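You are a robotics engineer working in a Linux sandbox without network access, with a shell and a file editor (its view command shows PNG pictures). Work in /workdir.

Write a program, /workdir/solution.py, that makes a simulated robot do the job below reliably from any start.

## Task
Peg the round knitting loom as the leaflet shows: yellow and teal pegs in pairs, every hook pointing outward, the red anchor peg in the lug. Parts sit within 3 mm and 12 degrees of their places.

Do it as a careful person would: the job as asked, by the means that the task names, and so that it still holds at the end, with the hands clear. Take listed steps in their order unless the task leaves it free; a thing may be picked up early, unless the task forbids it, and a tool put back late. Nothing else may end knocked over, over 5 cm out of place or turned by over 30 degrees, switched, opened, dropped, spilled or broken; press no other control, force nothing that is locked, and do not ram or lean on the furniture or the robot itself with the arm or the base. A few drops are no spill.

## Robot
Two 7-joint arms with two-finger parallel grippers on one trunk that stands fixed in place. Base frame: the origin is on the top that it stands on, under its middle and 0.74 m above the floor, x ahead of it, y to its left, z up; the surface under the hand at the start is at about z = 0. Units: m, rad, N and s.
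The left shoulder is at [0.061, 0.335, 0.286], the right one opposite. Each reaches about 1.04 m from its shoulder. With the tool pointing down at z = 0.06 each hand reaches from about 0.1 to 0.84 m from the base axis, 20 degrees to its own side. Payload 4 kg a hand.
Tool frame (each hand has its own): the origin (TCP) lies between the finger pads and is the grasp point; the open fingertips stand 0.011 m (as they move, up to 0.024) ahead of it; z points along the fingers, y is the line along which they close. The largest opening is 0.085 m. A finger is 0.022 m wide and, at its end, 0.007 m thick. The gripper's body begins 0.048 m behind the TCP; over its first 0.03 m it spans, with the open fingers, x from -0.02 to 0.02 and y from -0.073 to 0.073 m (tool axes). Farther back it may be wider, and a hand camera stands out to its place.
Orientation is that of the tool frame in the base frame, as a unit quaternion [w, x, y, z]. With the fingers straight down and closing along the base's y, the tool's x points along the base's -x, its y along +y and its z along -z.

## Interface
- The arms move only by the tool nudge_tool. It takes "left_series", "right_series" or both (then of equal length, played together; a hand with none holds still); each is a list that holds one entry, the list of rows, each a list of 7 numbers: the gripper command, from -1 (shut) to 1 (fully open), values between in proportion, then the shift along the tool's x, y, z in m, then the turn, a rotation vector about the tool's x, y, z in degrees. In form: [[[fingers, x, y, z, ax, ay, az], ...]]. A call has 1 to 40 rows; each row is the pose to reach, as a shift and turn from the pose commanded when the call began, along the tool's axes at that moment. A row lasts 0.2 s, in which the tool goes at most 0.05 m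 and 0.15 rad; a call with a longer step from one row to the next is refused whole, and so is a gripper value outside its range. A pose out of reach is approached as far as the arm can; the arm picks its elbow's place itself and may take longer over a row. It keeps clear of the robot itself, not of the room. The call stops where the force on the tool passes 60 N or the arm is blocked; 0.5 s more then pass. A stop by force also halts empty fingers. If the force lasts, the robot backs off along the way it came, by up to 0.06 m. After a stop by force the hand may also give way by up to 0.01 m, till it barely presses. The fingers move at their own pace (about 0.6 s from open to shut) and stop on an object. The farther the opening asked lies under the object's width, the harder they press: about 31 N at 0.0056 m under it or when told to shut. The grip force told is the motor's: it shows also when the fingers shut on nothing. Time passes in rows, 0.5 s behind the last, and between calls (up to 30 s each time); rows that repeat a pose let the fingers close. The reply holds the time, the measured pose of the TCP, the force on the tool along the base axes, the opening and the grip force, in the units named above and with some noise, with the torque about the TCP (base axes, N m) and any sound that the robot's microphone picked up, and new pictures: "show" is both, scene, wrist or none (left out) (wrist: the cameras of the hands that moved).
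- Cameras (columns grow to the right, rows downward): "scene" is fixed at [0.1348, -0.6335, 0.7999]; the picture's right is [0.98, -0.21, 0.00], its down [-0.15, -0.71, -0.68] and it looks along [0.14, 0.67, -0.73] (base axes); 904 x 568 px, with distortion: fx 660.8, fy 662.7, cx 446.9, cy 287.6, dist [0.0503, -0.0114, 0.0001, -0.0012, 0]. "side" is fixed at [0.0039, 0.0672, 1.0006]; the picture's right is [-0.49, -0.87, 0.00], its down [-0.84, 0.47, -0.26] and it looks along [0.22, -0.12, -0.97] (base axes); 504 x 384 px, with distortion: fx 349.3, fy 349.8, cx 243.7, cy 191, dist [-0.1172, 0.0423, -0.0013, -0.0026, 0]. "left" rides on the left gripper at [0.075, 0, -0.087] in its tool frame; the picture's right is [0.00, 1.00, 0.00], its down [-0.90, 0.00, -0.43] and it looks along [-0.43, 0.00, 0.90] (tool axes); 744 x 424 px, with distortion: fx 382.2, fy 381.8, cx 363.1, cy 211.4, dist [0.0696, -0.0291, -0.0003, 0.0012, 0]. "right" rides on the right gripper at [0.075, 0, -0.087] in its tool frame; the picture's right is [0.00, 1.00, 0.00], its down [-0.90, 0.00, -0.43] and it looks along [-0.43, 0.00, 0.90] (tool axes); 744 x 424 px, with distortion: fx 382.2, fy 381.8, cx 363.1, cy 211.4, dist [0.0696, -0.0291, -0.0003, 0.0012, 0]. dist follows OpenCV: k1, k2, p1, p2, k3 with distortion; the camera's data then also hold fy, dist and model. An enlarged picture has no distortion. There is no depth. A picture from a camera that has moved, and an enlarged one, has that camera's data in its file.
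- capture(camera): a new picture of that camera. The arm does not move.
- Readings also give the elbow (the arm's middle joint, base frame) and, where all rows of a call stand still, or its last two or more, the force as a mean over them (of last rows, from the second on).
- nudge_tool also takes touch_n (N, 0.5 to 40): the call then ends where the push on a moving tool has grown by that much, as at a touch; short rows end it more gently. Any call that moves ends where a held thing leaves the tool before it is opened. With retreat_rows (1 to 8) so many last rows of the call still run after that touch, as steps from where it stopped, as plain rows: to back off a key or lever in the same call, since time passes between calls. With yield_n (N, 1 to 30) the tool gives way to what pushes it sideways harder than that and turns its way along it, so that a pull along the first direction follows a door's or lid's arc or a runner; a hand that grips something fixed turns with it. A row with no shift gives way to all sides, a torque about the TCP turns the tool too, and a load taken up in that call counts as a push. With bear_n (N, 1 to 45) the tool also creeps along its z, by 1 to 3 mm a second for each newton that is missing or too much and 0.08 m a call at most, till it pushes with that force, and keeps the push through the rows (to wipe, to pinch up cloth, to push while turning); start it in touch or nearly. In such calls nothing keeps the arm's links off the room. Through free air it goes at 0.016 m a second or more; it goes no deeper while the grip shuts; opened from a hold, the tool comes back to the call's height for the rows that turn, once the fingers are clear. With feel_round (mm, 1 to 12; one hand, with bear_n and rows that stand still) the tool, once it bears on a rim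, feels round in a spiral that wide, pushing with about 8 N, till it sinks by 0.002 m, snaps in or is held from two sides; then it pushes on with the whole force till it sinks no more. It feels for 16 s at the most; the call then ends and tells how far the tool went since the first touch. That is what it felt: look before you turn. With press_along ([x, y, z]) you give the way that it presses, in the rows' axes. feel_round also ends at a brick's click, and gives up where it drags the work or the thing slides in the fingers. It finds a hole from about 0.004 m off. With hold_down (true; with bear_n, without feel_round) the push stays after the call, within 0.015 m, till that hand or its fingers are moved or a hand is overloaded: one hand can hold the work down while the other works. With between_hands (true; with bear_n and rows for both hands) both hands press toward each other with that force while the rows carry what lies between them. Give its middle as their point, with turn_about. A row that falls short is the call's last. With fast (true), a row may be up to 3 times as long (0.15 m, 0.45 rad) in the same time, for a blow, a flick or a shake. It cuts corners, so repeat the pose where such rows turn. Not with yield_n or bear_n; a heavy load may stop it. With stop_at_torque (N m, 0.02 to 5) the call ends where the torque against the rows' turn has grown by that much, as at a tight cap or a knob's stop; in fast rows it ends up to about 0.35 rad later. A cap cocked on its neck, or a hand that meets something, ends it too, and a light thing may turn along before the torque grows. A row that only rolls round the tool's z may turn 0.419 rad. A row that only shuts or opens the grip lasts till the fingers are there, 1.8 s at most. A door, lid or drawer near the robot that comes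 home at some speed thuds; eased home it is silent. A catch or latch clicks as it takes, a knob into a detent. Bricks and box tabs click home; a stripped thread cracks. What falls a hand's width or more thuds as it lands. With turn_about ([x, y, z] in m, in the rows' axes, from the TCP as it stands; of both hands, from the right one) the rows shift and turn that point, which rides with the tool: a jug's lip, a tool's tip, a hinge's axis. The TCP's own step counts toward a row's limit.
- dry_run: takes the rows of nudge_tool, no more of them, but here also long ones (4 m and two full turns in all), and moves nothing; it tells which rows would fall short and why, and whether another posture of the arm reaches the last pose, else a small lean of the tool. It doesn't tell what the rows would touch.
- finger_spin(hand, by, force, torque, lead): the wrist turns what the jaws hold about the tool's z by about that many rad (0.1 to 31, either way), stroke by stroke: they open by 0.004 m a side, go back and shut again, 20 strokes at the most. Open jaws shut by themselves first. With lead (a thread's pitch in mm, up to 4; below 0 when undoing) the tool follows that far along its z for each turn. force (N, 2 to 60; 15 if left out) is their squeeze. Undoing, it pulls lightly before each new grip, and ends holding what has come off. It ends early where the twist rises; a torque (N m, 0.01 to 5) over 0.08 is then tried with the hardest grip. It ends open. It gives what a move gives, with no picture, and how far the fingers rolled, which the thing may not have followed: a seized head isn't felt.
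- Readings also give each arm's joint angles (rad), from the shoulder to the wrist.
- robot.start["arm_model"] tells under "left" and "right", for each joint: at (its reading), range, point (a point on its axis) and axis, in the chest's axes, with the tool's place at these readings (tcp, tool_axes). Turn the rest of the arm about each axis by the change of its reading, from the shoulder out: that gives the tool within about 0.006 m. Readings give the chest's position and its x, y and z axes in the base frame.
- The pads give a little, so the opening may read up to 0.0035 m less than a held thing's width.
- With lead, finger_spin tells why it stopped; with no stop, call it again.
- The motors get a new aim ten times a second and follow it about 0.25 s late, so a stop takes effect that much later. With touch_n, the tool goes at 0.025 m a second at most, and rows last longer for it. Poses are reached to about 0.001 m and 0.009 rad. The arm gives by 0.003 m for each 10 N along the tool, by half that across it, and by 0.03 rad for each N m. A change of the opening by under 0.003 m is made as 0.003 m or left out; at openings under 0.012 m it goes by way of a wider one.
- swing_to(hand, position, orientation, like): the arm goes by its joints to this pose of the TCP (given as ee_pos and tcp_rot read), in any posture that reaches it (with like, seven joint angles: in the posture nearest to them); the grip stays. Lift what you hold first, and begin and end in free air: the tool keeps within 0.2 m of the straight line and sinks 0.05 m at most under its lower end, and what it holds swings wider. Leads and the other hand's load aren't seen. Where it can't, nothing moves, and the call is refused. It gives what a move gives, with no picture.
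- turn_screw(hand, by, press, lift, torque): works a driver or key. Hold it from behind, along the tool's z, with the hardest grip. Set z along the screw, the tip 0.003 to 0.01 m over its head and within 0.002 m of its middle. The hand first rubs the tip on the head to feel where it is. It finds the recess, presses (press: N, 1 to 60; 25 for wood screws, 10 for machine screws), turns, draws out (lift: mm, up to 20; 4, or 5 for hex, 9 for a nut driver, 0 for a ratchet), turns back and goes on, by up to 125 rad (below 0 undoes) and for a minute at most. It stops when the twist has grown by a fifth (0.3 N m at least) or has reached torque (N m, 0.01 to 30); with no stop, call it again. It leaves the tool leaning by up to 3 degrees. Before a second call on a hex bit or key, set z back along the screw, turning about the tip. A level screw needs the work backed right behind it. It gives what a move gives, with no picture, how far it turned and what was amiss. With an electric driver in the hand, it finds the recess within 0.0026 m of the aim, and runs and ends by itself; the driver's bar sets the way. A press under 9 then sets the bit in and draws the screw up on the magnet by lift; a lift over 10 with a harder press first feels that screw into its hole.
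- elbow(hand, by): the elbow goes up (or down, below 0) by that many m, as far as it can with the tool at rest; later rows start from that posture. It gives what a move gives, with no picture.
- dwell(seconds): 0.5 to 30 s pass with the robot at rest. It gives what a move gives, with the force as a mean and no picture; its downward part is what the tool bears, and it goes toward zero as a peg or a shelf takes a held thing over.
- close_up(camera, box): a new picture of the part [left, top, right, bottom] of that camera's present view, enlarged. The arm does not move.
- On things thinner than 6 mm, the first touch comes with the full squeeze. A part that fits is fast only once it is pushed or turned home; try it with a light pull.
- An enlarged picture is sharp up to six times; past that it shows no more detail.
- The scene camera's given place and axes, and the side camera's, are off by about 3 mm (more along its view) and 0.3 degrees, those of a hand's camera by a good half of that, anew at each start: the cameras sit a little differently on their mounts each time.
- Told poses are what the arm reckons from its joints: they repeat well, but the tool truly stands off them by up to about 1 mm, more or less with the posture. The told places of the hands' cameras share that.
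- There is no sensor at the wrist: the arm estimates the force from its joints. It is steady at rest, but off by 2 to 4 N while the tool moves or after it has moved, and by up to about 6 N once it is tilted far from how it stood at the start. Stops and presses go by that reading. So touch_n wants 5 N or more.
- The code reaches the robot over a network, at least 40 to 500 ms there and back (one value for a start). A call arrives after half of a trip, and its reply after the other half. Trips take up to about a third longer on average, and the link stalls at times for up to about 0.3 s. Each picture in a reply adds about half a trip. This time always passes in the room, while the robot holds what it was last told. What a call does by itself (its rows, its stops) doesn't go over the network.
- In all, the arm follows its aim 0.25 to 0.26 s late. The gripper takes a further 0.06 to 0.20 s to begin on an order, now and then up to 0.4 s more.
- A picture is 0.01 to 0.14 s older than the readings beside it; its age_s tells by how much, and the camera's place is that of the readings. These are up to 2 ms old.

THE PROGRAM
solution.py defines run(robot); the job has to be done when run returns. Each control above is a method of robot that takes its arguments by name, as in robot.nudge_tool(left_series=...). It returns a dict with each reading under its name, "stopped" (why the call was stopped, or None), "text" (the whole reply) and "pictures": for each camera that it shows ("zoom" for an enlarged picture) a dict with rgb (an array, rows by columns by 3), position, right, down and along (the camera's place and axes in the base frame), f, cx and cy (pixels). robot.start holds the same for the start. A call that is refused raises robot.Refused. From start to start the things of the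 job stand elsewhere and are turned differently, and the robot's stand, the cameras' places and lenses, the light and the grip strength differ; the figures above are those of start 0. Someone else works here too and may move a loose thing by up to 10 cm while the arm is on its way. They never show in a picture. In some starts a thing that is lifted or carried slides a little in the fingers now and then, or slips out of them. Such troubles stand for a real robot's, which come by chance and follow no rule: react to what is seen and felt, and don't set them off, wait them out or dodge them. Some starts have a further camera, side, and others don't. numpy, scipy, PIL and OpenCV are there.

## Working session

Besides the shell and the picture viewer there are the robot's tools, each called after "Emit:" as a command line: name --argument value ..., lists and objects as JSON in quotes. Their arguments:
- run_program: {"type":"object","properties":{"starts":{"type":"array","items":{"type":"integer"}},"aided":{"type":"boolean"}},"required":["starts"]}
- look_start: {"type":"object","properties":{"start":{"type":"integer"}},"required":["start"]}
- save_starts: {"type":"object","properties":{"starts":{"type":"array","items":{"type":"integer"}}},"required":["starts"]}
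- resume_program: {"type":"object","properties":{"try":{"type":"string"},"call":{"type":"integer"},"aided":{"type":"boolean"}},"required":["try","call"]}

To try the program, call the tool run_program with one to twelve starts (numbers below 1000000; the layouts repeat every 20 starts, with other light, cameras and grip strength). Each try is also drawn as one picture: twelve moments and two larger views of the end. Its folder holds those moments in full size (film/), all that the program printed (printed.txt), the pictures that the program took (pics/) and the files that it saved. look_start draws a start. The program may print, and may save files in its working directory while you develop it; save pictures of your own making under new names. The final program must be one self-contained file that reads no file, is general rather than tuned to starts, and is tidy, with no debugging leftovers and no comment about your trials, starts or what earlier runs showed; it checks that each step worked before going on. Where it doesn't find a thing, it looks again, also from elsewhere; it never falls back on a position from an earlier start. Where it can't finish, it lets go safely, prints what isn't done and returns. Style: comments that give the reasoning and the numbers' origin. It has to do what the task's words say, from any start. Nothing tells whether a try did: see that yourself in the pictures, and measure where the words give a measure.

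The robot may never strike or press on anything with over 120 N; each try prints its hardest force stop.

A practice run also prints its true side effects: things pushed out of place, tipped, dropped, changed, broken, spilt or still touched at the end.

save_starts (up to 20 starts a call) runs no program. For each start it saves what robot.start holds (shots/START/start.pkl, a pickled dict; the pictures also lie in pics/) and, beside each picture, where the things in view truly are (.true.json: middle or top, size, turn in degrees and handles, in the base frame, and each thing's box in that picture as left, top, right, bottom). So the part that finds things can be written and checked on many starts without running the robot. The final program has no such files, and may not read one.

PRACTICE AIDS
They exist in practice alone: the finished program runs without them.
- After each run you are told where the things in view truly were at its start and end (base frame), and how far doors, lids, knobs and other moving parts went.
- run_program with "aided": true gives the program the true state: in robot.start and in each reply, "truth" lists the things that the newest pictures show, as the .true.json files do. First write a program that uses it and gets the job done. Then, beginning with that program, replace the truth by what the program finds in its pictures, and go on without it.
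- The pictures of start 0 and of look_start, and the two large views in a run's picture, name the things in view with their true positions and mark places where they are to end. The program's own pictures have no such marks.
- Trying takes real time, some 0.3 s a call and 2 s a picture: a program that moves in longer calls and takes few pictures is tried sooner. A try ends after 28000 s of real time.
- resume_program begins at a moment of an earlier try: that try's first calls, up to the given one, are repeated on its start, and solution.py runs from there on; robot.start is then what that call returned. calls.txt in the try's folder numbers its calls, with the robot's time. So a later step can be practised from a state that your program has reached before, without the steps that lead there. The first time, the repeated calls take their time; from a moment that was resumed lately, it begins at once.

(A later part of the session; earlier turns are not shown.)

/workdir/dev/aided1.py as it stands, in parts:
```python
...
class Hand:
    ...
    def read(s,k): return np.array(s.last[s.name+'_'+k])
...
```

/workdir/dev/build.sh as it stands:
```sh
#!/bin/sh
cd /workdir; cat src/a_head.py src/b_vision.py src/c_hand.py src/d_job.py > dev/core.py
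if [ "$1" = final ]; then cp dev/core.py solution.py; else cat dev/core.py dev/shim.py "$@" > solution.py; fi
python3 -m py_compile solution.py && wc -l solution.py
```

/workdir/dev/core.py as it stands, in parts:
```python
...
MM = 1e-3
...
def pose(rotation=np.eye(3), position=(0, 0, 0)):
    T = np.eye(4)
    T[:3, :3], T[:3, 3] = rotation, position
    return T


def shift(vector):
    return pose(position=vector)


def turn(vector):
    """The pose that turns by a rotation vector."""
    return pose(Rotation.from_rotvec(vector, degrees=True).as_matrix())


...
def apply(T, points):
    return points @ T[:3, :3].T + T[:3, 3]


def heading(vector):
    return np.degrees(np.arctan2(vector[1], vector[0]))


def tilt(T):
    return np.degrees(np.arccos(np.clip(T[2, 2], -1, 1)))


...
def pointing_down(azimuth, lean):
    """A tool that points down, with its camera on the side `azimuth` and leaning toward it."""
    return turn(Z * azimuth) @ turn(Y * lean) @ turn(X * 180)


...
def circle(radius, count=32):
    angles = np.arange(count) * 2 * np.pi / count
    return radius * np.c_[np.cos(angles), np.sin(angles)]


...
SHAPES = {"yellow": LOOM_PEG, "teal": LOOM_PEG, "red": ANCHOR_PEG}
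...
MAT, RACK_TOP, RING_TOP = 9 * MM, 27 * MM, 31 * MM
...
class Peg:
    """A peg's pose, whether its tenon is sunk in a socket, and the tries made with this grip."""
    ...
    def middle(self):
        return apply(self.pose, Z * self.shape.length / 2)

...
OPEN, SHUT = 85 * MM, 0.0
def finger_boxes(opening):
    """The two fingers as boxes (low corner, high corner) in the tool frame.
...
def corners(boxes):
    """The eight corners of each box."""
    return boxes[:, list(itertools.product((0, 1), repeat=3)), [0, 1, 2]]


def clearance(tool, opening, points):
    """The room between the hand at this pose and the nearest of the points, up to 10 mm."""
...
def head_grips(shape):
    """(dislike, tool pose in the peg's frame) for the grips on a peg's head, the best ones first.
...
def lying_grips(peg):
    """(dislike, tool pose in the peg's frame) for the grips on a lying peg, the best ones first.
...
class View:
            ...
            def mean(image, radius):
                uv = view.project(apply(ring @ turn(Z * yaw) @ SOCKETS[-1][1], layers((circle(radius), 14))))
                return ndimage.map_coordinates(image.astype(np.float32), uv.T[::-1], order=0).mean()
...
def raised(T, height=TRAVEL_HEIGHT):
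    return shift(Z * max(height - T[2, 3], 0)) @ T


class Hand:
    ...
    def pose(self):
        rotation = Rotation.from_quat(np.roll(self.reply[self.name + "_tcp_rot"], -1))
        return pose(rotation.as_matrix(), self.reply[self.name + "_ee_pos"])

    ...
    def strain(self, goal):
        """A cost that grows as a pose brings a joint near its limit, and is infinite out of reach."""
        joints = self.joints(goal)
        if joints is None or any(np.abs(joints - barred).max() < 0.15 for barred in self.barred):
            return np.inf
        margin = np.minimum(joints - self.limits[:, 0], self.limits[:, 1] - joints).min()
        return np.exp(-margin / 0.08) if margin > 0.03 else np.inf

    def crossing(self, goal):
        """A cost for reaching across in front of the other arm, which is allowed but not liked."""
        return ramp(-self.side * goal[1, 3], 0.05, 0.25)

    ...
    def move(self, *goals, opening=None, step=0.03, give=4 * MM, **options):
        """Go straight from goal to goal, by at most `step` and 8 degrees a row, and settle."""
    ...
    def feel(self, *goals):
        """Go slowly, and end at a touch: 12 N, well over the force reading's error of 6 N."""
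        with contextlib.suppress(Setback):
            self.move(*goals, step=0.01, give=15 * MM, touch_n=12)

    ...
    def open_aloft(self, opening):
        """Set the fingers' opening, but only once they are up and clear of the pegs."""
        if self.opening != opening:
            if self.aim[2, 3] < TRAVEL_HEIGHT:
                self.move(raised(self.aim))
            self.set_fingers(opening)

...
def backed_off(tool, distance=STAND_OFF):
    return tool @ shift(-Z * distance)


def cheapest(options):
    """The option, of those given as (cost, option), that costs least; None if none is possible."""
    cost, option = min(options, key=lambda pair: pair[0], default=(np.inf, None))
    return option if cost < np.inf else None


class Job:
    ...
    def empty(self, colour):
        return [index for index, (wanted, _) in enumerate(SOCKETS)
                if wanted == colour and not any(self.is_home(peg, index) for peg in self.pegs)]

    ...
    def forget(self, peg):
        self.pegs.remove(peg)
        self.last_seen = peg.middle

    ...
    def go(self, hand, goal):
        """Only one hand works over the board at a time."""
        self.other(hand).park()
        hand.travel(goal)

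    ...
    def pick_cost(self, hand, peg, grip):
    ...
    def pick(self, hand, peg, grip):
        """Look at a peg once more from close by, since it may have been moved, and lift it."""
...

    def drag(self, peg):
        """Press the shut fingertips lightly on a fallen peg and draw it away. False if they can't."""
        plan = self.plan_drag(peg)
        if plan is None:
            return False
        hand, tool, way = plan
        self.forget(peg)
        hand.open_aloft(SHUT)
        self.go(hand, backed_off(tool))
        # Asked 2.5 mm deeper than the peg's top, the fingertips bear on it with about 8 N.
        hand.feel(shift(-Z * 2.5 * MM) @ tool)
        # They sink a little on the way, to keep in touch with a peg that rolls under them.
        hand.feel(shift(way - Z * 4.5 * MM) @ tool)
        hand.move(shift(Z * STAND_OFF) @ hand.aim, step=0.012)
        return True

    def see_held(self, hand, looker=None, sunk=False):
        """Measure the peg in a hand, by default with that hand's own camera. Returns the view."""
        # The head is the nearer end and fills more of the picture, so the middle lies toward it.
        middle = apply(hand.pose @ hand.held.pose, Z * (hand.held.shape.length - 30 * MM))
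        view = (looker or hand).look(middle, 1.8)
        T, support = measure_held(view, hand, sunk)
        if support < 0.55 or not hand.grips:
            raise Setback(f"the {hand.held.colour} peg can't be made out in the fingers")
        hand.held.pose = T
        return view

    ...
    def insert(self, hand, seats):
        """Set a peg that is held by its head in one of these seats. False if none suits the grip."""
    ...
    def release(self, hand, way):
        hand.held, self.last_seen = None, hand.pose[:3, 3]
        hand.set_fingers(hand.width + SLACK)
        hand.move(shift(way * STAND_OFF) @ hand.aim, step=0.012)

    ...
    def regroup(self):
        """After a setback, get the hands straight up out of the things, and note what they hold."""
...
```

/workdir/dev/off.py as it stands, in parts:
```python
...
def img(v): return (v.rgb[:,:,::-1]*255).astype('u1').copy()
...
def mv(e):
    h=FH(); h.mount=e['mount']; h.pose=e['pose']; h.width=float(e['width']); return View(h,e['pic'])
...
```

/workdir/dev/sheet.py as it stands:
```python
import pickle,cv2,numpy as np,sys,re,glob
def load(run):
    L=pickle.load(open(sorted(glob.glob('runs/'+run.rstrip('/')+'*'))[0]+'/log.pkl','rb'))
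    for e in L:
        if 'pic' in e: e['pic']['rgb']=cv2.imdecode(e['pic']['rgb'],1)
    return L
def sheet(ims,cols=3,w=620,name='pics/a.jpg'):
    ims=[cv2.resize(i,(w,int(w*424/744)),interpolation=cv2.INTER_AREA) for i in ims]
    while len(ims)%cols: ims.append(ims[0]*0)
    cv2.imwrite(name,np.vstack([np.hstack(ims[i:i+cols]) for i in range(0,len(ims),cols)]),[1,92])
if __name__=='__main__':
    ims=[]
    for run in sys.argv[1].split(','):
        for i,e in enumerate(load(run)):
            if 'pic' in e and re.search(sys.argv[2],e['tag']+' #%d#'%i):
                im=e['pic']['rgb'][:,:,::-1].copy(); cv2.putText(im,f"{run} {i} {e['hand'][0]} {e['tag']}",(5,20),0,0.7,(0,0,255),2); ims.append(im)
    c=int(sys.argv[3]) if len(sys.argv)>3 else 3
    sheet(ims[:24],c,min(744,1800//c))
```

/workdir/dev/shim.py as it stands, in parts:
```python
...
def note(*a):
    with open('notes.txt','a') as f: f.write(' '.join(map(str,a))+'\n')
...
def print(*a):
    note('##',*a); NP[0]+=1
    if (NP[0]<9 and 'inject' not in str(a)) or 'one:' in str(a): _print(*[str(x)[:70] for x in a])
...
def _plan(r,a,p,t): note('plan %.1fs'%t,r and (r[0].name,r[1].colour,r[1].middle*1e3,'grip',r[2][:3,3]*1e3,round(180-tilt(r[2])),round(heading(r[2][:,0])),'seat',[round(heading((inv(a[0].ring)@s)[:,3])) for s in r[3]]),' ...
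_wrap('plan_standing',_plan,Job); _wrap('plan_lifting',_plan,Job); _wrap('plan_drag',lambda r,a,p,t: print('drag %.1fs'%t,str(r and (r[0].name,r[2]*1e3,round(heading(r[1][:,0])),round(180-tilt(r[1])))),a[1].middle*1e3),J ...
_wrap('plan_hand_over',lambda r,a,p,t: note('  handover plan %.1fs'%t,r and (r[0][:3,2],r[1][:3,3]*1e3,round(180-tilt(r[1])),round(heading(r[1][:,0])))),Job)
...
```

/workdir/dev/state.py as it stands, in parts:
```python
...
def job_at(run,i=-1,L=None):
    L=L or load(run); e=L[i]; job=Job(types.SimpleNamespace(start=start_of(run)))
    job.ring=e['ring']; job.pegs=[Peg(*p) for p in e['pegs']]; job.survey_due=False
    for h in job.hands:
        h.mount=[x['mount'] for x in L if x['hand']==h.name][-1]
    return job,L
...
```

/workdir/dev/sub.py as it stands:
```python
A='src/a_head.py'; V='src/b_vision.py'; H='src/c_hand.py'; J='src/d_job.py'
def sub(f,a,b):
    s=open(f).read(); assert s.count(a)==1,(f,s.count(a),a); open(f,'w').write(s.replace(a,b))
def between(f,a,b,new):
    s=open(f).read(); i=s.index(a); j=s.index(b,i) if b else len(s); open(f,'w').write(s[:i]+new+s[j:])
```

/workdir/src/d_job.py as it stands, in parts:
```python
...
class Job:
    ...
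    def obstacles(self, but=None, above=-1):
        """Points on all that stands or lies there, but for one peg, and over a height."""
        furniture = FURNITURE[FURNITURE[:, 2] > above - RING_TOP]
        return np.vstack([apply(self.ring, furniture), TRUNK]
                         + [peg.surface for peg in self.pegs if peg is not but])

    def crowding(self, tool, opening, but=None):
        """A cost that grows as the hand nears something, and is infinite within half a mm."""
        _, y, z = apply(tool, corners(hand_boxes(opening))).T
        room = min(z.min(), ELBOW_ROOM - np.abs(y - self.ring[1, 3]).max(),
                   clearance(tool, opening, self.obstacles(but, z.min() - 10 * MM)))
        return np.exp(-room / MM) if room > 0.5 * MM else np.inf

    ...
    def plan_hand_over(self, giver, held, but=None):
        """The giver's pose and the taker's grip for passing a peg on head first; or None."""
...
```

```bash
cd /workdir; cat dev/off.py dev/state.py; cat > /tmp/v.py <<'E'
exec(open('dev/off.py').read())
L=load('020_start19'); ims=[]
for i,e in enumerate(L):
    if i>=112 and e['tag'].startswith('examine') and abs(L[i-1]['point']-e['point']).max()>0 or (i>=112 and not L[i-1]['tag'].startswith('examine') and e['tag'].startswith('examine')):
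        v=mv(L[i+1]); ims.append(img(v)); print(i,[ (np.round(np.array(t['centre'])*1e3),t['yaw'],t['tilt']) for t in e['truth'] if 'anchor' in t['name']])
sheet(ims[:9],3,420)
E
python3 /tmp/v.py
```

```text
import sys,glob,pickle,time,types
sys.path.insert(0,'dev')
from sheet import load,sheet
for _f in ('a_head','b_vision'): exec(compile(open(f'src/{_f}.py').read(),_f,'exec'))
np.set_printoptions(precision=2,suppress=True,linewidth=200)
class FH:
    def __init__(s): s.mount=MOUNT.copy()
def mk(e,H,told=False):
    p=dict(e['pic']); h=H[e['hand']]
    if 'dist' in p:
        K=np.array([[p['f'],0,p['cx']],[0,p['fy'],p['cy']],[0,0,1]]); K2=K.copy(); K2[1,1]=p['f']
        p['rgb']=cv2.undistort(p['rgb'],K,p['dist'],None,K2)
    h.pose=pose(Rotation.from_matrix(np.c_[p['right'],p['down'],p['along']]).as_matrix(),p['position'])@inv(MOUNT) if told else e['pose']
    h.width=float(e['width']); return View(h,p)
def ringtruth(L): 
    r=[np.array(t['centre']) for e in L for t in e.get('truth') or [] if t['name']=='loom ring'][0]+[.014,0,0]; r[2]=.031; return r
def img(v): return (v.rgb[:,:,::-1]*255).astype('u1').copy()
def draw(im,v,shape,T,sunk=False,col=(0,255,0)):
    for u,w in v.project(apply(T,shape.outline(v,T,sunk)[0])):
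        if abs(u)<2000 and abs(w)<2000: cv2.circle(im,(int(u*16),int(w*16)),10,col,-1,cv2.LINE_AA,4)
    return im
RUNS=[r[5:] for r in sorted(glob.glob('runs/00[67]_*'))]
def calibrated(L):
    H={'left':FH(),'right':FH()}; r=ringtruth(L)
    for n,h in H.items():
        A=[];b=[]
        for e in L:
            if e['tag']=='ring' and e['hand']==n:
                v=mk(e,H); T,s=fit([v],RING,shift(r),[3,3,3,.05,.05,.3]); T,s=fit([v],RING,T,[1,1,2,.05,.05,.3])
                A.append(np.c_[np.eye(3),-v.camera[:3,:3]]); b.append(T[:3,3])
        A.append([[0,0,1,0,0,0]]); b.append([RING_TOP])
        x=np.linalg.lstsq(np.vstack(A),np.concatenate(b),rcond=None)[0]
        h.mount=h.mount@shift(x[3:]); h.ring=x[:3]
    return H,r
COL={'Y':'yellow','T':'teal','R':'red'}
def mv(e):
    h=FH(); h.mount=e['mount']; h.pose=e['pose']; h.width=float(e['width']); return View(h,e['pic'])
def weights(v,shape,T,colour,sunk,near=0.25):
    points,normals=shape.outline(v,T,sunk); uv=v.project(apply(T,points)); width=max(near*v.scale(T)*MM,.6)
    o,s=v.edges(uv,normals,int(3*width)+1,colour,.6*(points[:,2:]>shape.length-.002)); s=(s*np.exp(-.5*(o/width)**2)).sum(1); return points,uv,ramp(s/(s+.2),0,.6)
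def draww(im,v,shape,T,colour,sunk):
    _,uv,w=weights(v,shape,T,colour,sunk)
    for (u,x),k in zip(uv,w):
        if abs(u)<2000 and abs(x)<2000: cv2.circle(im,(int(u*16),int(x*16)),20,(0,int(255*k),int(255*(1-k))),-1,cv2.LINE_AA,4)
    return im
"""offline Job from a log entry; and a resume hook generator"""
import sys,pickle,types,base64,glob,re
sys.path.insert(0,'dev')
from sheet import load,sheet
for _f in ('a_head','b_vision','c_hand','d_job'): exec(compile(open(f'src/{_f}.py').read(),_f,'exec'))
np.set_printoptions(precision=2,suppress=True,linewidth=200)
def start_of(run):
    n=int(re.search(r'start(\d+)',run).group(1))%20
    return pickle.load(open(f'shots/{n}/start.pkl','rb'))
def job_at(run,i=-1,L=None):
    L=L or load(run); e=L[i]; job=Job(types.SimpleNamespace(start=start_of(run)))
    job.ring=e['ring']; job.pegs=[Peg(*p) for p in e['pegs']]; job.survey_due=False
    for h in job.hands:
        h.mount=[x['mount'] for x in L if x['hand']==h.name][-1]
    return job,L
def resume_hook(run,i=-1,out='dev/hook_resume.py'):
    job,L=job_at(run,i); s=start_of(run)
    keep=dict(arm_model={k:{a:np.asarray(b).tolist() for a,b in v.items() if not isinstance(b,(str,dict))} for k,v in s['arm_model'].items() if k in('left','right')},
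              lens={n:{k:float(s['pictures'][n][k]) for k in('f','cx','cy')} for n in('left','right')},
              mounts=[h.mount.tolist() for h in job.hands],ring=job.ring.tolist(),pegs=[(p.colour,p.pose.tolist(),bool(p.sunk)) for p in job.pegs])
    open(out,'w').write(f'''
STATE={keep!r}
_Job=Job.__init__
def _init(self,robot):
    class P:
        start=dict(robot.start,arm_model=STATE['arm_model'],pictures={{n:dict(v,rgb=np.zeros((424,744,3))) for n,v in STATE['lens'].items()}})
        def __getattr__(s,k): return getattr(robot,k)
    _Job(self,P())
    self.ring=np.array(STATE['ring']); self.survey_due=False
    self.pegs=[Peg(c,np.array(T),s) for c,T,s in STATE['pegs']]
    for h,m in zip(self.hands,STATE['mounts']): h.mount=np.array(m); h.rest_y=self.ring[1,3]+h.side*BOARD_END; h.opening=OPEN if h.width>0.08 else float(h.width)
Job.__init__=_init
''')
if __name__=='__main__': resume_hook(sys.argv[1],int(sys.argv[2]) if len(sys.argv)>2 else -1)
117 [(array([337., -21.,  16.]), 47.0, 81)]
121 [(array([338., -19.,  16.]), 47.0, 81)]
125 [(array([338., -19.,  16.]), 46.0, 81)]
129 [(array([337., -19.,  16.]), 46.0, 81)]
133 [(array([338., -19.,  16.]), 46.0, 81)]
137 [(array([335., -21.,  16.]), 46.0, 81)]
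141 [(array([335., -21.,  16.]), 46.0, 81)]
```

View /workdir/pics/a.jpg

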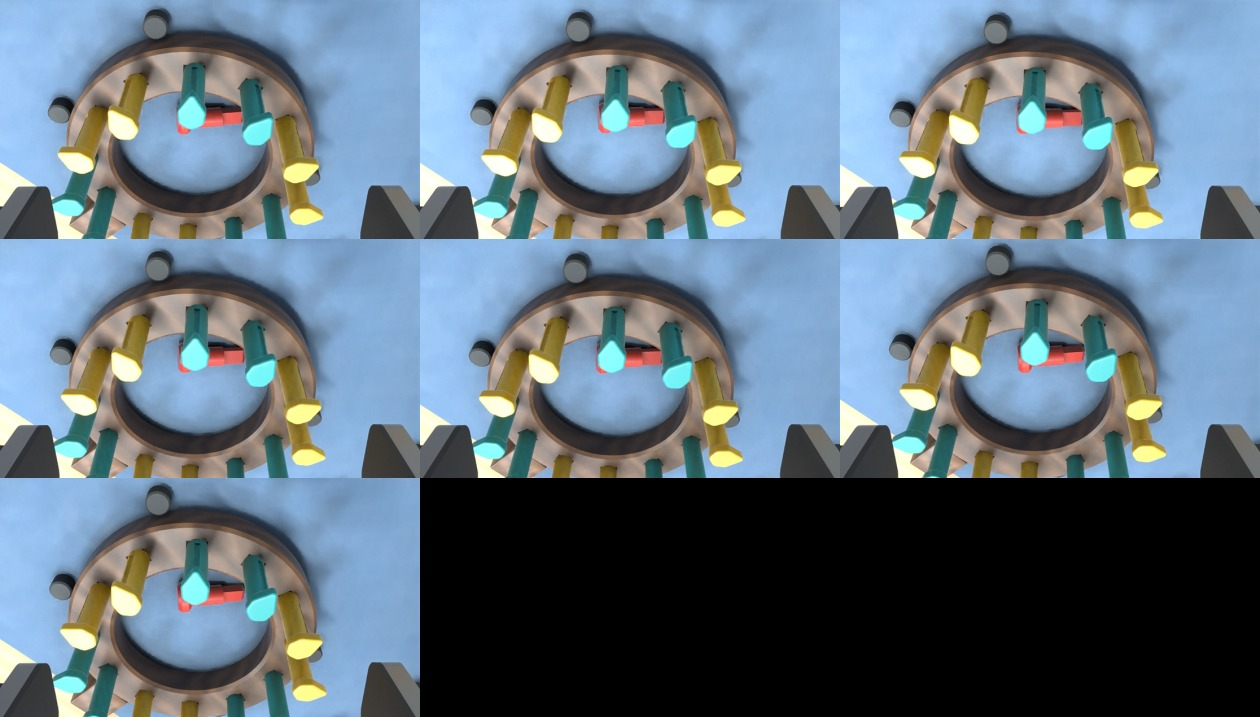

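```bash
cd /workdir; for r in runs/009* runs/01[0-2]_* runs/018_* runs/020_*; do [ -f $r/notes.txt ] && awk -v r=$r '/seated/{n++} /^## Setback/{print r, "seated",n, substr($0,13,70); p=1; next} /stray/&&p{print "      ", substr($0,1,90); p=0}' $r/notes.txt; done | grep -v -E "injected" | grep -A1 "^runs" | grep -v "^--" | sed 's/array//g; s/np.float64//g' | head -70
```

```text
runs/009_start0 seated 3 a yellow peg's hook points the other way
runs/009_start0 seated 6 a teal peg's hook points the other way
runs/009_start0 seated 11 a teal peg's hook points the other way
runs/010_start3 seated 11 stopped in row 16 (left hand): the held thing left the tool; the comma
         stray [380.  58.  21.] (([377.9,  64.9,  15.4]), 88, False) 1.7s
runs/011_start10 seated 6 stopped in row 18 (right hand): the held thing left the tool; the comm
         stray [ 336. -136.   21.] (([ 328.8, -143.8,   15.4]), 89, False) 1.8s
runs/011_start4 seated 1 stopped in row 20 (left hand): the held thing left the tool; the comma
         stray [368.  36.  21.] (([372.2,  45. ,  15.5]), 89, False) 2.1s
runs/011_start7 seated 4 stopped in row 20 (right hand): the held thing left the tool; the comm
         stray [328. -36.  21.] (([331.7, -41.5,  15.8]), 89, False) 1.8s
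runs/011_start7 seated 4 the yellow peg can't be made out in the other hand
runs/011_start7 seated 4 the yellow peg can't be made out in the other hand
runs/011_start7 seated 4 the yellow peg can't be made out in the other hand
runs/011_start7 seated 4 the yellow peg can't be made out in the other hand
runs/011_start7 seated 4 the yellow peg can't be made out in the other hand
runs/011_start7 seated 4 the yellow peg can't be made out in the other hand
runs/011_start7 seated 4 the yellow peg can't be made out in the other hand
runs/011_start7 seated 4 the yellow peg can't be made out in the other hand
runs/011_start7 seated 4 the yellow peg can't be made out in the other hand
runs/011_start7 seated 4 the left arm fell short of a pose
runs/011_start7 seated 4 the yellow peg can't be made out in the other hand
runs/011_start7 seated 4 the yellow peg can't be made out in the other hand
runs/011_start7 seated 4 the yellow peg can't be made out in the other hand
runs/011_start7 seated 4 the yellow peg can't be made out in the other hand
runs/011_start7 seated 4 the yellow peg can't be made out in the other hand
runs/011_start7 seated 4 the yellow peg can't be made out in the other hand
runs/011_start7 seated 4 the yellow peg can't be made out in the other hand
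runs/011_start7 seated 4 the yellow peg can't be made out in the other hand
runs/011_start7 seated 4 the yellow peg can't be made out in the other hand
runs/011_start7 seated 4 the yellow peg can't be made out in the other hand
runs/011_start7 seated 4 the yellow peg can't be made out in the other hand
runs/011_start7 seated 4 the yellow peg can't be made out in the other hand
runs/011_start7 seated 4 the yellow peg can't be made out in the other hand
runs/011_start7 seated 4 the yellow peg can't be made out in the other hand
runs/011_start7 seated 4 the yellow peg can't be made out in the other hand
runs/011_start7 seated 4 the yellow peg can't be made out in the other hand
runs/011_start7 seated 4 the yellow peg can't be made out in the other hand
runs/011_start7 seated 4 the yellow peg can't be made out in the other hand
runs/011_start7 seated 4 the yellow peg can't be made out in the other hand
runs/011_start7 seated 4 the yellow peg can't be made out in the other hand
runs/011_start7 seated 4 the yellow peg can't be made out in the other hand
runs/011_start7 seated 4 the yellow peg can't be made out in the other hand
runs/011_start7 seated 4 the yellow peg can't be made out in the other hand
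runs/011_start7 seated 4 the yellow peg can't be made out in the other hand
runs/011_start7 seated 4 the yellow peg can't be made out in the other hand
runs/011_start7 seated 4 the yellow peg can't be made out in the other hand
runs/011_start7 seated 4 the yellow peg can't be made out in the other hand
runs/011_start7 seated 4 the yellow peg can't be made out in the other hand
runs/011_start7 seated 4 the yellow peg can't be made out in the other hand
runs/011_start7 seated 4 the yellow peg can't be made out in the other hand
runs/011_start7 seated 4 the yellow peg can't be made out in the other hand
runs/011_start7 seated 4 the yellow peg can't be made out in the other hand
runs/011_start7 seated 4 the yellow peg can't be made out in the other hand
runs/011_start7 seated 4 the yellow peg can't be made out in the other hand
runs/011_start7 seated 4 the yellow peg can't be made out in the other hand
runs/011_start7 seated 4 the yellow peg can't be made out in the other hand
runs/011_start7 seated 4 the yellow peg can't be made out in the other hand
runs/011_start7 seated 4 the yellow peg can't be made out in the other hand
runs/011_start7 seated 4 the yellow peg can't be made out in the other hand
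runs/011_start7 seated 4 the yellow peg can't be made out in the other hand
runs/011_start7 seated 4 the yellow peg can't be made out in the other hand
runs/011_start7 seated 4 the yellow peg can't be made out in the other hand
runs/011_start7 seated 4 the yellow peg can't be made out in the other hand
         stray [ 356. -238.   21.] (([ 348. , -236.8,   23.2]), 105, False) 1.6s
runs/012_start12 seated 4 stopped in row 18 (left hand): the held thing left the tool; the comma
         stray [384. 110.  21.] (([377.4, 117.3,  16.2]), 88, False) 1.8s
runs/012_start12 seated 5 stopped in row 4 (left hand): the arm was blocked (upper arm on someth
         stray [ 286. -242.   21.] (([ 281.3, -239.2,   24. ]), 62, False) 1.5s
runs/012_start13 seated  stopped in row 7 (right hand): the held thing left the tool; the comma
```

```bash
cd /workdir; cp src/d_job.py dev/d_job_020.py; cat > /tmp/e.py <<'E'
exec(open('dev/sub.py').read())
between(J,'    def plan_drag(self, peg):','    def plan_hand_over(','''    def ways_out(self, peg):
        """The few shifts over the mat that give a peg the most room, the best one first."""
        things, ways = self.obstacles(peg, MAT + MM), []
        axis = apply(peg.pose, np.linspace(0 * Z, peg.shape.length * Z, 12))
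        nearest = KDTree(things)
        # The hand widens by 0.6 mm for each mm of height, up to 0.15 m, so tall things count more.
        margins = 0.6 * np.minimum(things[:, 2], 0.15)
        for xy in np.vstack([circle(distance * MM, 16) for distance in (15, 25, 35, 50)]):
            way = np.r_[xy, 0]
            gaps = nearest.query(np.linspace(axis, axis + way, 12))[0].min(1)
            if gaps.min() > min(gaps[0], 8 * MM) - MM:
                room = (norm((things - peg.middle - way)[:, :2], axis=1) - margins).min()
                ways.append((norm(way) / 20 - room, way))
        return [way for _, way in sorted(ways, key=lambda option: option[0])[:4]]

    def plan_drag(self, peg):
        """(hand, first pose, last pose) for a stroke that brings a peg to more room; or None.

        The shut fingertips go down behind the peg and push it. Where they don't fit in behind
        it, they bear on its top and take it along by friction, which is less sure.
        """
        under = norm((peg.surface - peg.middle)[:, :2], axis=1) < 11 * MM
        for depth, way in itertools.product((7 * MM, 4 * MM, 0), self.ways_out(peg)):
            options = []
            for azimuth, lean, roll in itertools.product(range(0, 360, 30), (0, 15, 30), (0, 12, -12, 24, -24)):
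                tool = pointing_down(heading(way) + azimuth, lean) @ turn(X * roll)
                tool = stroke_start(peg, tool, way, depth)
                ...
        return None

''')
E
cat > /tmp/t.py <<'E'
exec(open('dev/state.py').read())
import time
job,L=job_at('020_start19')
print(len(job.pegs),[ (p.colour,p.middle*1e3) for p in job.pegs if not p.sunk])
peg=[p for p in job.pegs if not p.sunk][0]; print(peg.pose[:3,2])
tool=shift(peg.middle+Z*.03)@pointing_down(0,0)
t=time.time()
for i in range(100): job.crowding(tool,SHUT,peg)
print((time.time()-t)*10,'ms crowding'); t=time.time()
for i in range(100): clearance(tool,SHUT,peg.surface)
print((time.time()-t)*10,'ms clearance',len(peg.surface)); t=time.time()
for i in range(100): job.hands[0].strain(tool)
print((time.time()-t)*10,'ms strain')
E
python3 /tmp/t.py
```

```text
Traceback (most recent call last):
  File "/tmp/t.py", line 1, in <module>
    exec(open('dev/state.py').read())
    ~~~~^^^^^^^^^^^^^^^^^^^^^^^^^^^^^
  File "<string>", line 34, in <module>
IndexError: list index out of range
```

```bash
cd /workdir; cat > /tmp/e.py <<'E'
exec(open('dev/sub.py').read())
between(J,'    def plan_drag(self, peg):','    def plan_hand_over(','''    def ways_out(self, peg):
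        """The few shifts over the mat that give a peg the most room, the best one first."""
        things, ways = self.obstacles(peg, MAT + MM), []
        axis = apply(peg.pose, np.linspace(0 * Z, peg.shape.length * Z, 12))
        nearest = KDTree(things)
        # The hand widens by 0.6 mm for each mm of height, up to 0.15 m, so tall things count more.
        margins = 0.6 * np.minimum(things[:, 2], 0.15)
        for xy in np.vstack([circle(distance * MM, 16) for distance in (15, 25, 35, 50)]):
            way = np.r_[xy, 0]
            gaps = nearest.query(np.linspace(axis, axis + way, 12))[0].min(1)
            if gaps.min() > min(gaps[0], 8 * MM) - MM:
                room = (norm((things - peg.middle - way)[:, :2], axis=1) - margins).min()
                ways.append((norm(way) / 20 - room, way))
        return [way for _, way in sorted(ways, key=lambda option: option[0])[:4]]

    def plan_drag(self, peg):
        """(hand, first pose, last pose) for a stroke that brings a peg to more room; or None."""
        for depth, way in itertools.product((7 * MM, 3 * MM, 0), self.ways_out(peg)):
            options = []
            for dislike, first, last in strokes(peg, way, depth):
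                path = (first, shift((last - first)[:3, 3] / 2) @ first, last, backed_off(first))
                if all(self.crowding(tool, SHUT, peg) < np.inf for tool in path):
                    cost = dislike + self.crowding(first, SHUT, peg)
                    options += [(cost + hand.strain(first) + hand.strain(last) + hand.crossing(first)
                                 + hand.strain(raised(first)), (hand, first, last)) for hand in self.hands]
                if len(options) == 40:
                    break
            if cheapest(options):
                hand, first, last = cheapest(options)
                # On a peg's top, 2.5 mm more depth is a push of 8 N; it may roll, and needs 2 mm more.
                sink = Z * (depth == 0) * MM
                return hand, shift(-2.5 * sink) @ first, shift(-4.5 * sink) @ last
        return None

''')
between(J,'    def drag(self, peg):','    def see_held(','''    def drag(self, peg):
        """Draw a fallen peg to more room with the shut fingertips. Returns False if they can't."""
        plan = self.plan_drag(peg)
        if plan is None:
            return False
        hand, first, last = plan
        self.forget(peg)
        hand.open_aloft(SHUT)
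        self.go(hand, backed_off(first))
        hand.feel(first)
        hand.feel(last)
        hand.move(backed_off(hand.aim), step=0.012)
        return True

''')
s=open(A).read().rstrip()+'''


def strokes(peg, way, depth):
    """(dislike, first pose, last pose) for shifting a peg by `way` with the shut fingertips.

    They go down behind it, to `depth` under its top, and push it. With no depth they bear on its
    top and take it along by friction, which is less sure but needs no room behind it.
    """
    surface, tips = peg.surface, corners(finger_boxes(SHUT)).reshape(-1, 3)
    under = norm((surface - peg.middle)[:, :2], axis=1) < 11 * MM
    spot = np.r_[peg.middle[:2], surface[under, 2].max() - depth]
    slants = sorted(itertools.product((0, 15, 30), (0, 12, -12, 24, -24)), key=norm)
    for (lean, roll), azimuth in itertools.product(slants, range(0, 360, 30)):
        tool = pointing_down(heading(way) + azimuth, lean) @ turn(X * roll)
        points = apply(tool, tips)
        tool = shift(spot - points[points[:, 2] < points[:, 2].min() + 0.5 * MM].mean(0)) @ tool
        starts = (shift(-way / norm(way) * back * MM) @ tool for back in range(0, 50, 2))
        first = next((T for T in starts if not depth or clearance(T, SHUT, surface) > 0), None)
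        if first is not None:
            # A fingertip that pushes with a flat side keeps the peg in front of it.
            askew = abs((azimuth + 45) % 90 - 45)
            yield (lean + abs(roll) + askew) / 100, first, shift(way) @ first if depth else shift(way) @ tool


'''
open(A,'w').write(s.replace("shift(way) @ first if depth else shift(way) @ tool","shift(way) @ first"))
sub('dev/shim.py',"str(r and (r[0].name,r[2]*1e3,round(heading(r[1][:,0])),round(180-tilt(r[1]))))","str(r and (r[0].name,np.round(r[1][:3,3]*1e3+r[1][:3,2]*24-a[1].middle*1e3),np.round((r[2]-r[1])[:3,3]*1e3),round(heading(r[1][:,0])),round(180-tilt(r[1])))).replace('array','')")
E
python3 /tmp/e.py; cat > dev/t15.py <<'E'
__name__='x'
exec(open('dev/state.py').read())
import time
job,L=job_at('020_start19'); job.pegs=[p for p in job.pegs if p.sunk]; full=list(job.pegs); c=job.ring[:3,3]
rng=np.random.default_rng(int(sys.argv[1]))
for n in range(int(sys.argv[2])):
    colour=['red','teal'][n%2]; sh=SHAPES[colour]
    job.pegs=list(full)
    if colour=='teal': job.pegs.remove([p for p in full if p.colour=='teal'][rng.integers(6)])
    while 1:
        xy=rng.uniform(-.04,.04,2); T=shift([*(c[:2]+xy),MAT+(7 if colour=='red' else 6.3)*MM])@turn(Z*rng.uniform(0,360))@turn(Y*(81 if colour=='red' else 89))@turn(Z*(0 if colour=='red' else 90))@shift(-Z*sh.length/2)
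        peg=Peg(colour,T)
        if norm(peg.surface[:,:2]-c[:2],axis=1).max()<.0498: break
    job.pegs.append(peg); out=[]; t=time.time()
    for k in range(4):
        r=peg.middle-c; out.append('R%.0f a%.0f'%(norm(r[:2])*1e3,abs((heading(r)-heading(peg.pose[:3,2])+90)%180-90)))
        if any(job.pick_cost(h,peg,g)<np.inf for _,g in lying_grips(peg) for h in job.hands[:1]): out.append('GRIP'); break
        p=job.plan_drag(peg)
        if p is None: out.append('NONE'); break
        w=(p[2]-p[1])[:3,3]; low=apply(p[1],corners(finger_boxes(SHUT)))[...,2].min()
        out.append('drag z%.0f t%.0f'%(low*1e3,180-tilt(p[1]))); peg.pose=shift(w*[1,1,0]*(0.5 if w[2]<-1e-4 else 1))@peg.pose
    print(colour,*out,'%.0fs'%(time.time()-t),flush=True)
E
timeout 560 python3 dev/t15.py 0 16 > /tmp/a0 & timeout 560 python3 dev/t15.py 1 16 > /tmp/a1; wait; cat /tmp/a0 /tmp/a1
```

```text
red R21 a74 drag z21 t15 R5 a59 GRIP 7s
teal R19 a34 drag z18 t19 R5 a69 GRIP 9s
red R29 a79 drag z21 t0 R17 a83 drag z17 t15 R4 a43 GRIP 12s
teal R18 a1 GRIP 1s
red R19 a29 drag z21 t15 R4 a49 GRIP 7s
teal R15 a44 drag z14 t15 R1 a59 GRIP 4s
red R16 a30 drag z17 t19 R8 a37 GRIP 6s
teal R6 a47 GRIP 0s
red R21 a11 GRIP 1s
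teal R20 a34 drag z18 t19 R5 a26 GRIP 10s
red R26 a87 drag z21 t19 R2 a33 GRIP 7s
teal R6 a31 GRIP 0s
red R21 a28 drag z21 t19 R4 a12 GRIP 8s
teal R28 a87 drag z18 t28 R3 a78 GRIP 8s
red R8 a79 drag z17 t0 R7 a52 GRIP 3s
teal R18 a43 drag z14 t19 R5 a10 GRIP 5s
red R27 a33 drag z21 t19 R4 a19 GRIP 7s
teal R21 a70 drag z14 t15 R7 a52 GRIP 6s
red R28 a18 drag z21 t30 R6 a73 GRIP 6s
teal R18 a89 drag z14 t15 R4 a52 GRIP 4s
red R32 a63 drag z21 t32 R15 a68 drag z17 t15 R3 a25 GRIP 12s
teal R29 a79 drag z19 t0 R17 a85 drag z14 t15 R3 a36 GRIP 15s
red R27 a2 GRIP 0s
teal R18 a80 GRIP 0s
red R21 a64 drag z21 t15 R6 a10 GRIP 7s
teal R22 a59 drag z18 t15 R5 a62 GRIP 9s
red R31 a88 drag z21 t30 R14 a85 drag z17 t15 R2 a41 GRIP 12s
teal R13 a86 drag z14 t15 R3 a47 GRIP 4s
red R15 a49 drag z17 t19 R1 a64 GRIP 3s
teal R33 a82 drag z19 t0 R16 a70 GRIP 10s
red R11 a29 GRIP 1s
teal R29 a77 drag z19 t0 R17 a84 drag z14 t15 R3 a44 GRIP 14s
```

```bash
cd /workdir; python3 dev/state.py 020_start19; sh dev/build.sh dev/hook_resume.py; tail -4 runs/020_start19/calls.txt | cut -c1-150; python3 - <<'E'
import sys; sys.path.insert(0,'dev')
from sheet import load
L=load('020_start19'); print([(i,e['clock']) for i,e in enumerate(L) if 110<i<120])
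E
awk '{print}' runs/020_start19/calls.txt | grep -n -E "close_up" | sed -n '112,119p' | cut -c1-80
```

```text
1640 solution.py
569 1196.8 s close_up
570 1201.7 s swing_to
571 1201.9 s close_up
572 1207.0 s swing_to
[(111, 845.9), (112, 850.0), (113, 857.5), (114, 863.6), (115, 870.4), (116, 908.4), (117, 910.6), (118, 914.7), (119, 918.8)]
445:445 846.1 s close_up
447:447 850.2 s close_up
449:449 857.7 s close_up
451:451 863.8 s close_up
453:453 870.6 s close_up
463:463 908.6 s close_up
465:465 910.9 s close_up
467:467 914.9 s close_up
```

```bash
cd /workdir; python3 dev/state.py 020_start19 115; sh dev/build.sh dev/hook_resume.py
```

```text
1640 solution.py
```

Emit:
resume_program --try "020_start19" --call 453 --aided true

```text
start 19: the program ran to its end; ended at 1247 s after 166 calls; force stops 0; side effects: none; picture: runs/021_start19/film.png
truly, at the start (base frame, m): loom peg middle [0.24, -0.25, 0.042], turned -90.0 degrees; loom peg middle [0.24, 0.145, 0.042], turned -90.0 degrees; loom peg middle [0.31, 0.145, 0.042], turned -90.0 degrees; loom peg middle [0.31, -0.205, 0.042], turned -90.0 degrees; loom peg middle [0.31, 0.235, 0.042], turned -90.0 degrees; loom peg middle [0.31, -0.25, 0.042], turned -90.0 degrees; loom peg middle [0.24, 0.19, 0.042], turned -90.0 degrees; loom peg middle [0.24, -0.205, 0.042], turned -90.0 degrees; loom peg middle [0.31, -0.295, 0.042], turned -90.0 degrees; loom peg middle [0.24, 0.235, 0.042], turned -90.0 degrees; loom peg middle [0.24, -0.295, 0.042], turned -90.0 degrees; loom peg middle [0.31, 0.19, 0.042], turned -90.0 degrees; anchor peg middle [0.428, -0.034, 0.03], turned -5.0 degrees; knitting loom leaflet middle [0.635, -0.03, 0.133], turned -90.0 degrees; loom project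 board middle [0.357, -0.03, 0.014], turned -90.0 degrees; loom ring middle [0.298, -0.03, 0.02], turned -90.0 degrees
truly, at the end (base frame, m): loom peg middle [0.359, -0.077, 0.046], turned 45.0 degrees; loom peg middle [0.295, 0.034, 0.046], turned -165.0 degrees; loom peg middle [0.295, -0.094, 0.046], turned -15.0 degrees; loom peg middle [0.248, -0.013, 0.046], turned -109.0 degrees; loom peg middle [0.329, 0.034, 0.046], turned 165.0 degrees; loom peg middle [0.265, -0.077, 0.046], turned -45.0 degrees; loom peg middle [0.265, 0.017, 0.046], turned -135.0 degrees; loom peg middle [0.376, -0.013, 0.046], turned 105.0 degrees; loom peg middle [0.248, -0.047, 0.046], turned -75.0 degrees; loom peg middle [0.376, -0.047, 0.046], turned 75.0 degrees; loom peg middle [0.329, -0.094, 0.046], turned 15.0 degrees; loom peg middle [0.359, 0.017, 0.046], turned 135.0 degrees; anchor peg middle [0.22, -0.03, 0.038], turned 90.0 degrees; red jumper middle [0.183, -0.699, 0.028], its own corners (two of the hem, then the upper outer ends) [[0.192, -0.606, 0.005], [0.236, -0.811, 0.002], [0.173, -0.72, 0.001], [0.161, -0.707, 0.001]], the middle of its top edge [0.255, -0.723, 0.002], 15% lying open
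laid down
Done: all 13 pegs are seen in their sockets.
```

```bash
cd /workdir; cut -c1-150 runs/021_start19/notes.txt | sed 's/array//g; s/np.float64//g' | grep -v "remeasure [yt]" | head -50
```

```text
  #1 remeasure red 0.98 [ 0.  0. -0. -0. -0.  0.] truth-est [-0.2  0.6 -0.3] tilt 113/113 yaw 14
  stray [320. -28.  21.] (([317.2, -28.6,  25.3]), 113, False, (0.98)) 3.3s
plan 0.8s None t=899
  handover plan 1.1s (([-0.4, -0.8, -0.5]), ([ 0.,  0., 52.]), 0, 0)
plan 1.9s ('left', 'red', ([317.2, -28.6,  25.3]), 'grip', ([  1.9, -19.4,  10. ]), 90, -101, 'seat', []) t=899
  #4 remeasure red 0.85 [-0.2  0.   0.3 -0.7  0.2 -1.2] truth-est [-0.2  0.4  0. ] tilt 113/113 yaw 13
  handover plan 1.1s (([-0.4, -0.7, -0.5]), ([ 0.,  0., 52.]), 0, 0)
## no swing left [371.   19.5 240.8] [-0.4 -0.7 -0.5] [322.6 -25.7 160.5] travel/go the left arm refused a move: it found no way there; nothing 
  #5 held 0.79 [ 0.1  0.8  0.8  3.6 -1.2  4.4] w 11.7 truth-est [-0.4  0.2  0.4] tilt 27/26 yaw -16
  #6 held 0.92 [ -1.5  -0.1  -1.9  -0.    0.2 -13.2] w 18.5 truth-est [-2.6  0.5  0.9] tilt 30/29 yaw -5
  #7 held 0.94 [ 0.2  0.1 -0.1  0.  -0.2 -2.2] w 18.5 truth-est [-1.5 -0.8  2.3] tilt 1/0 yaw 1
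  #8 held 0.92 [ 0.  -0.   0.1 -0.1  0.   0.9] w 18.5 truth-est [-1.5 -0.1  2. ] tilt 1/0 yaw 1
  ring [-0.5 -0.3  0.2 -0.  -0.  -0.1]
  #9 held 0.90 [ 0.6  0.2  0.8  0.1 -0.1 -3.3] w 18.5 truth-est [-0.8  0.   1.4] tilt 1/0 yaw 4
  push True lag [0.6 0.4 0.1]
  ring [-0.8 -0.3  0.5  0.  -0.  -0. ]
  seated [ 0.4  0.1 -0.8  0.4 -0.9 -1.6] truth-est [0.1 0.1 0.8] tilt 0/1 yaw 1
  #11 remeasure red 0.98 [-0.7 -0.   0.2 -0.7  1.5  0.4] truth-est [-0.   0.4  0.6] tilt 0/0 yaw 1
  stray [ 270. -178.   21.] (([ 270.1, -189.2,   15.6]), 89, False, (0.9)) 3.7s
  stray [316. -40.  21.] (([322.4, -46.4,  15.5]), 88, False, (0.96)) 3.4s
plan 0.1s None t=1045
  handover plan 0.1s None
  handover plan 0.1s None
  handover plan 0.1s None
  handover plan 0.1s None
  handover plan 0.1s None
  handover plan 0.1s None
  handover plan 0.1s None
  handover plan 0.1s None
  handover plan 0.1s None
  handover plan 0.1s None
  handover plan 0.1s None
  handover plan 0.1s None
plan 4.5s ('right', 'teal', ([ 270.1, -189.2,   15.6]), 'grip', ([ 2.2, 19.4, 52. ]), 90, 56, 'seat', []) t=1045
  handover plan 0.1s None
## laid down
  stray [ 458. -330.   21.] (([ 447.3, -330.7,   15.7]), 89, False, (0.94)) 3.8s
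plan 0.1s None t=1094
  handover plan 0.4s (([-0.4,  0.8, -0.5]), ([ 0.,  0., 68.]), 25, 180)
plan 3.4s ('right', 'teal', ([322.4, -46.4,  15.5]), 'grip', ([-11.5,  17.6,  16. ]), 90, 92, 'seat', []) t=1094
  handover plan 0.4s (([-0.4,  0.8, -0.5]), ([ 0.,  0., 68.]), 25, 180)
  #28 held 0.93 [ 1.6  0.3 -0.8  1.2  0.9 -0.8] w 12.0 truth-est [0.8 0.9 1.9] tilt 30/31 yaw -9
  #29 held 0.94 [-0.4  0.8  0.7  0.3 -1.4 -1.3] w 13.3 truth-est [-0.2  0.4 -0.1] tilt 29/29 yaw -7
  #30 held 0.98 [ 0.5  0.2 -0.8  0.   1.7  1.9] w 13.3 truth-est [0.2 1.2 1.8] tilt 0/1 yaw -1
  #31 held 0.97 [-0.3 -0.1  0.3 -0.1 -0.3 -1. ] w 13.3 truth-est [0.4 0.8 0.8] tilt 1/0 yaw 0
  ring [-0.3  0.1  0.3 -0.  -0.  -0.2]
  #32 held 0.97 [ 0.5  0.1  0.4  0.2 -1.3 -0.6] w 13.3 truth-est [-0.3  0.9  0.4] tilt 2/1 yaw 0
  push True lag [-0.2 -0.5 -0.8]
  ring [-0.5 -0.1  0.9  0.  -0.  -0.2]
  seated [ 0.6  0.3 -1.3 -0.1  0.7 -0.2] truth-est [-0.   0.9  1.3] tilt 0/0 yaw 0
```

```bash
cd /workdir; cat > dev/hook_inside.py <<'E'
def hook(job,robot):
    rng=np.random.default_rng(int(abs(robot.start['left_ee_pos'][0])*1e6)+SEED)
    w=job.work
    def work2():
        w()
        for n in range(4):
            if any(job.empty(c) for c in SHAPES): return
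            peg=[p for p in job.pegs if (p.colour=='red')==(n%2==0)]; peg=peg[rng.integers(len(peg))]
            try:
                hand,grip=cheapest((job.pick_cost(h,peg,g)+d,(h,g)) for h in job.hands for d,g in head_grips(peg.shape))
                job.pick(hand,peg,grip)
                hand.move(raised(hand.aim))
                to=job.ring[:3,3]+np.r_[circle(rng.uniform(.015,.035),16)[rng.integers(16)],0]-apply(hand.aim,hand.held.middle)
                hand.move(shift(to*[1,1,0])@hand.aim); hand.move(shift(-Z*.03)@hand.aim); job.release(hand,Z); note('## injected drop')
            except Setback as e: print('hook',e); job.regroup()
            w()
    job.work=work2
SEED=0
E
sh dev/build.sh dev/hook_inside.py
```

```text
1646 solution.py
```

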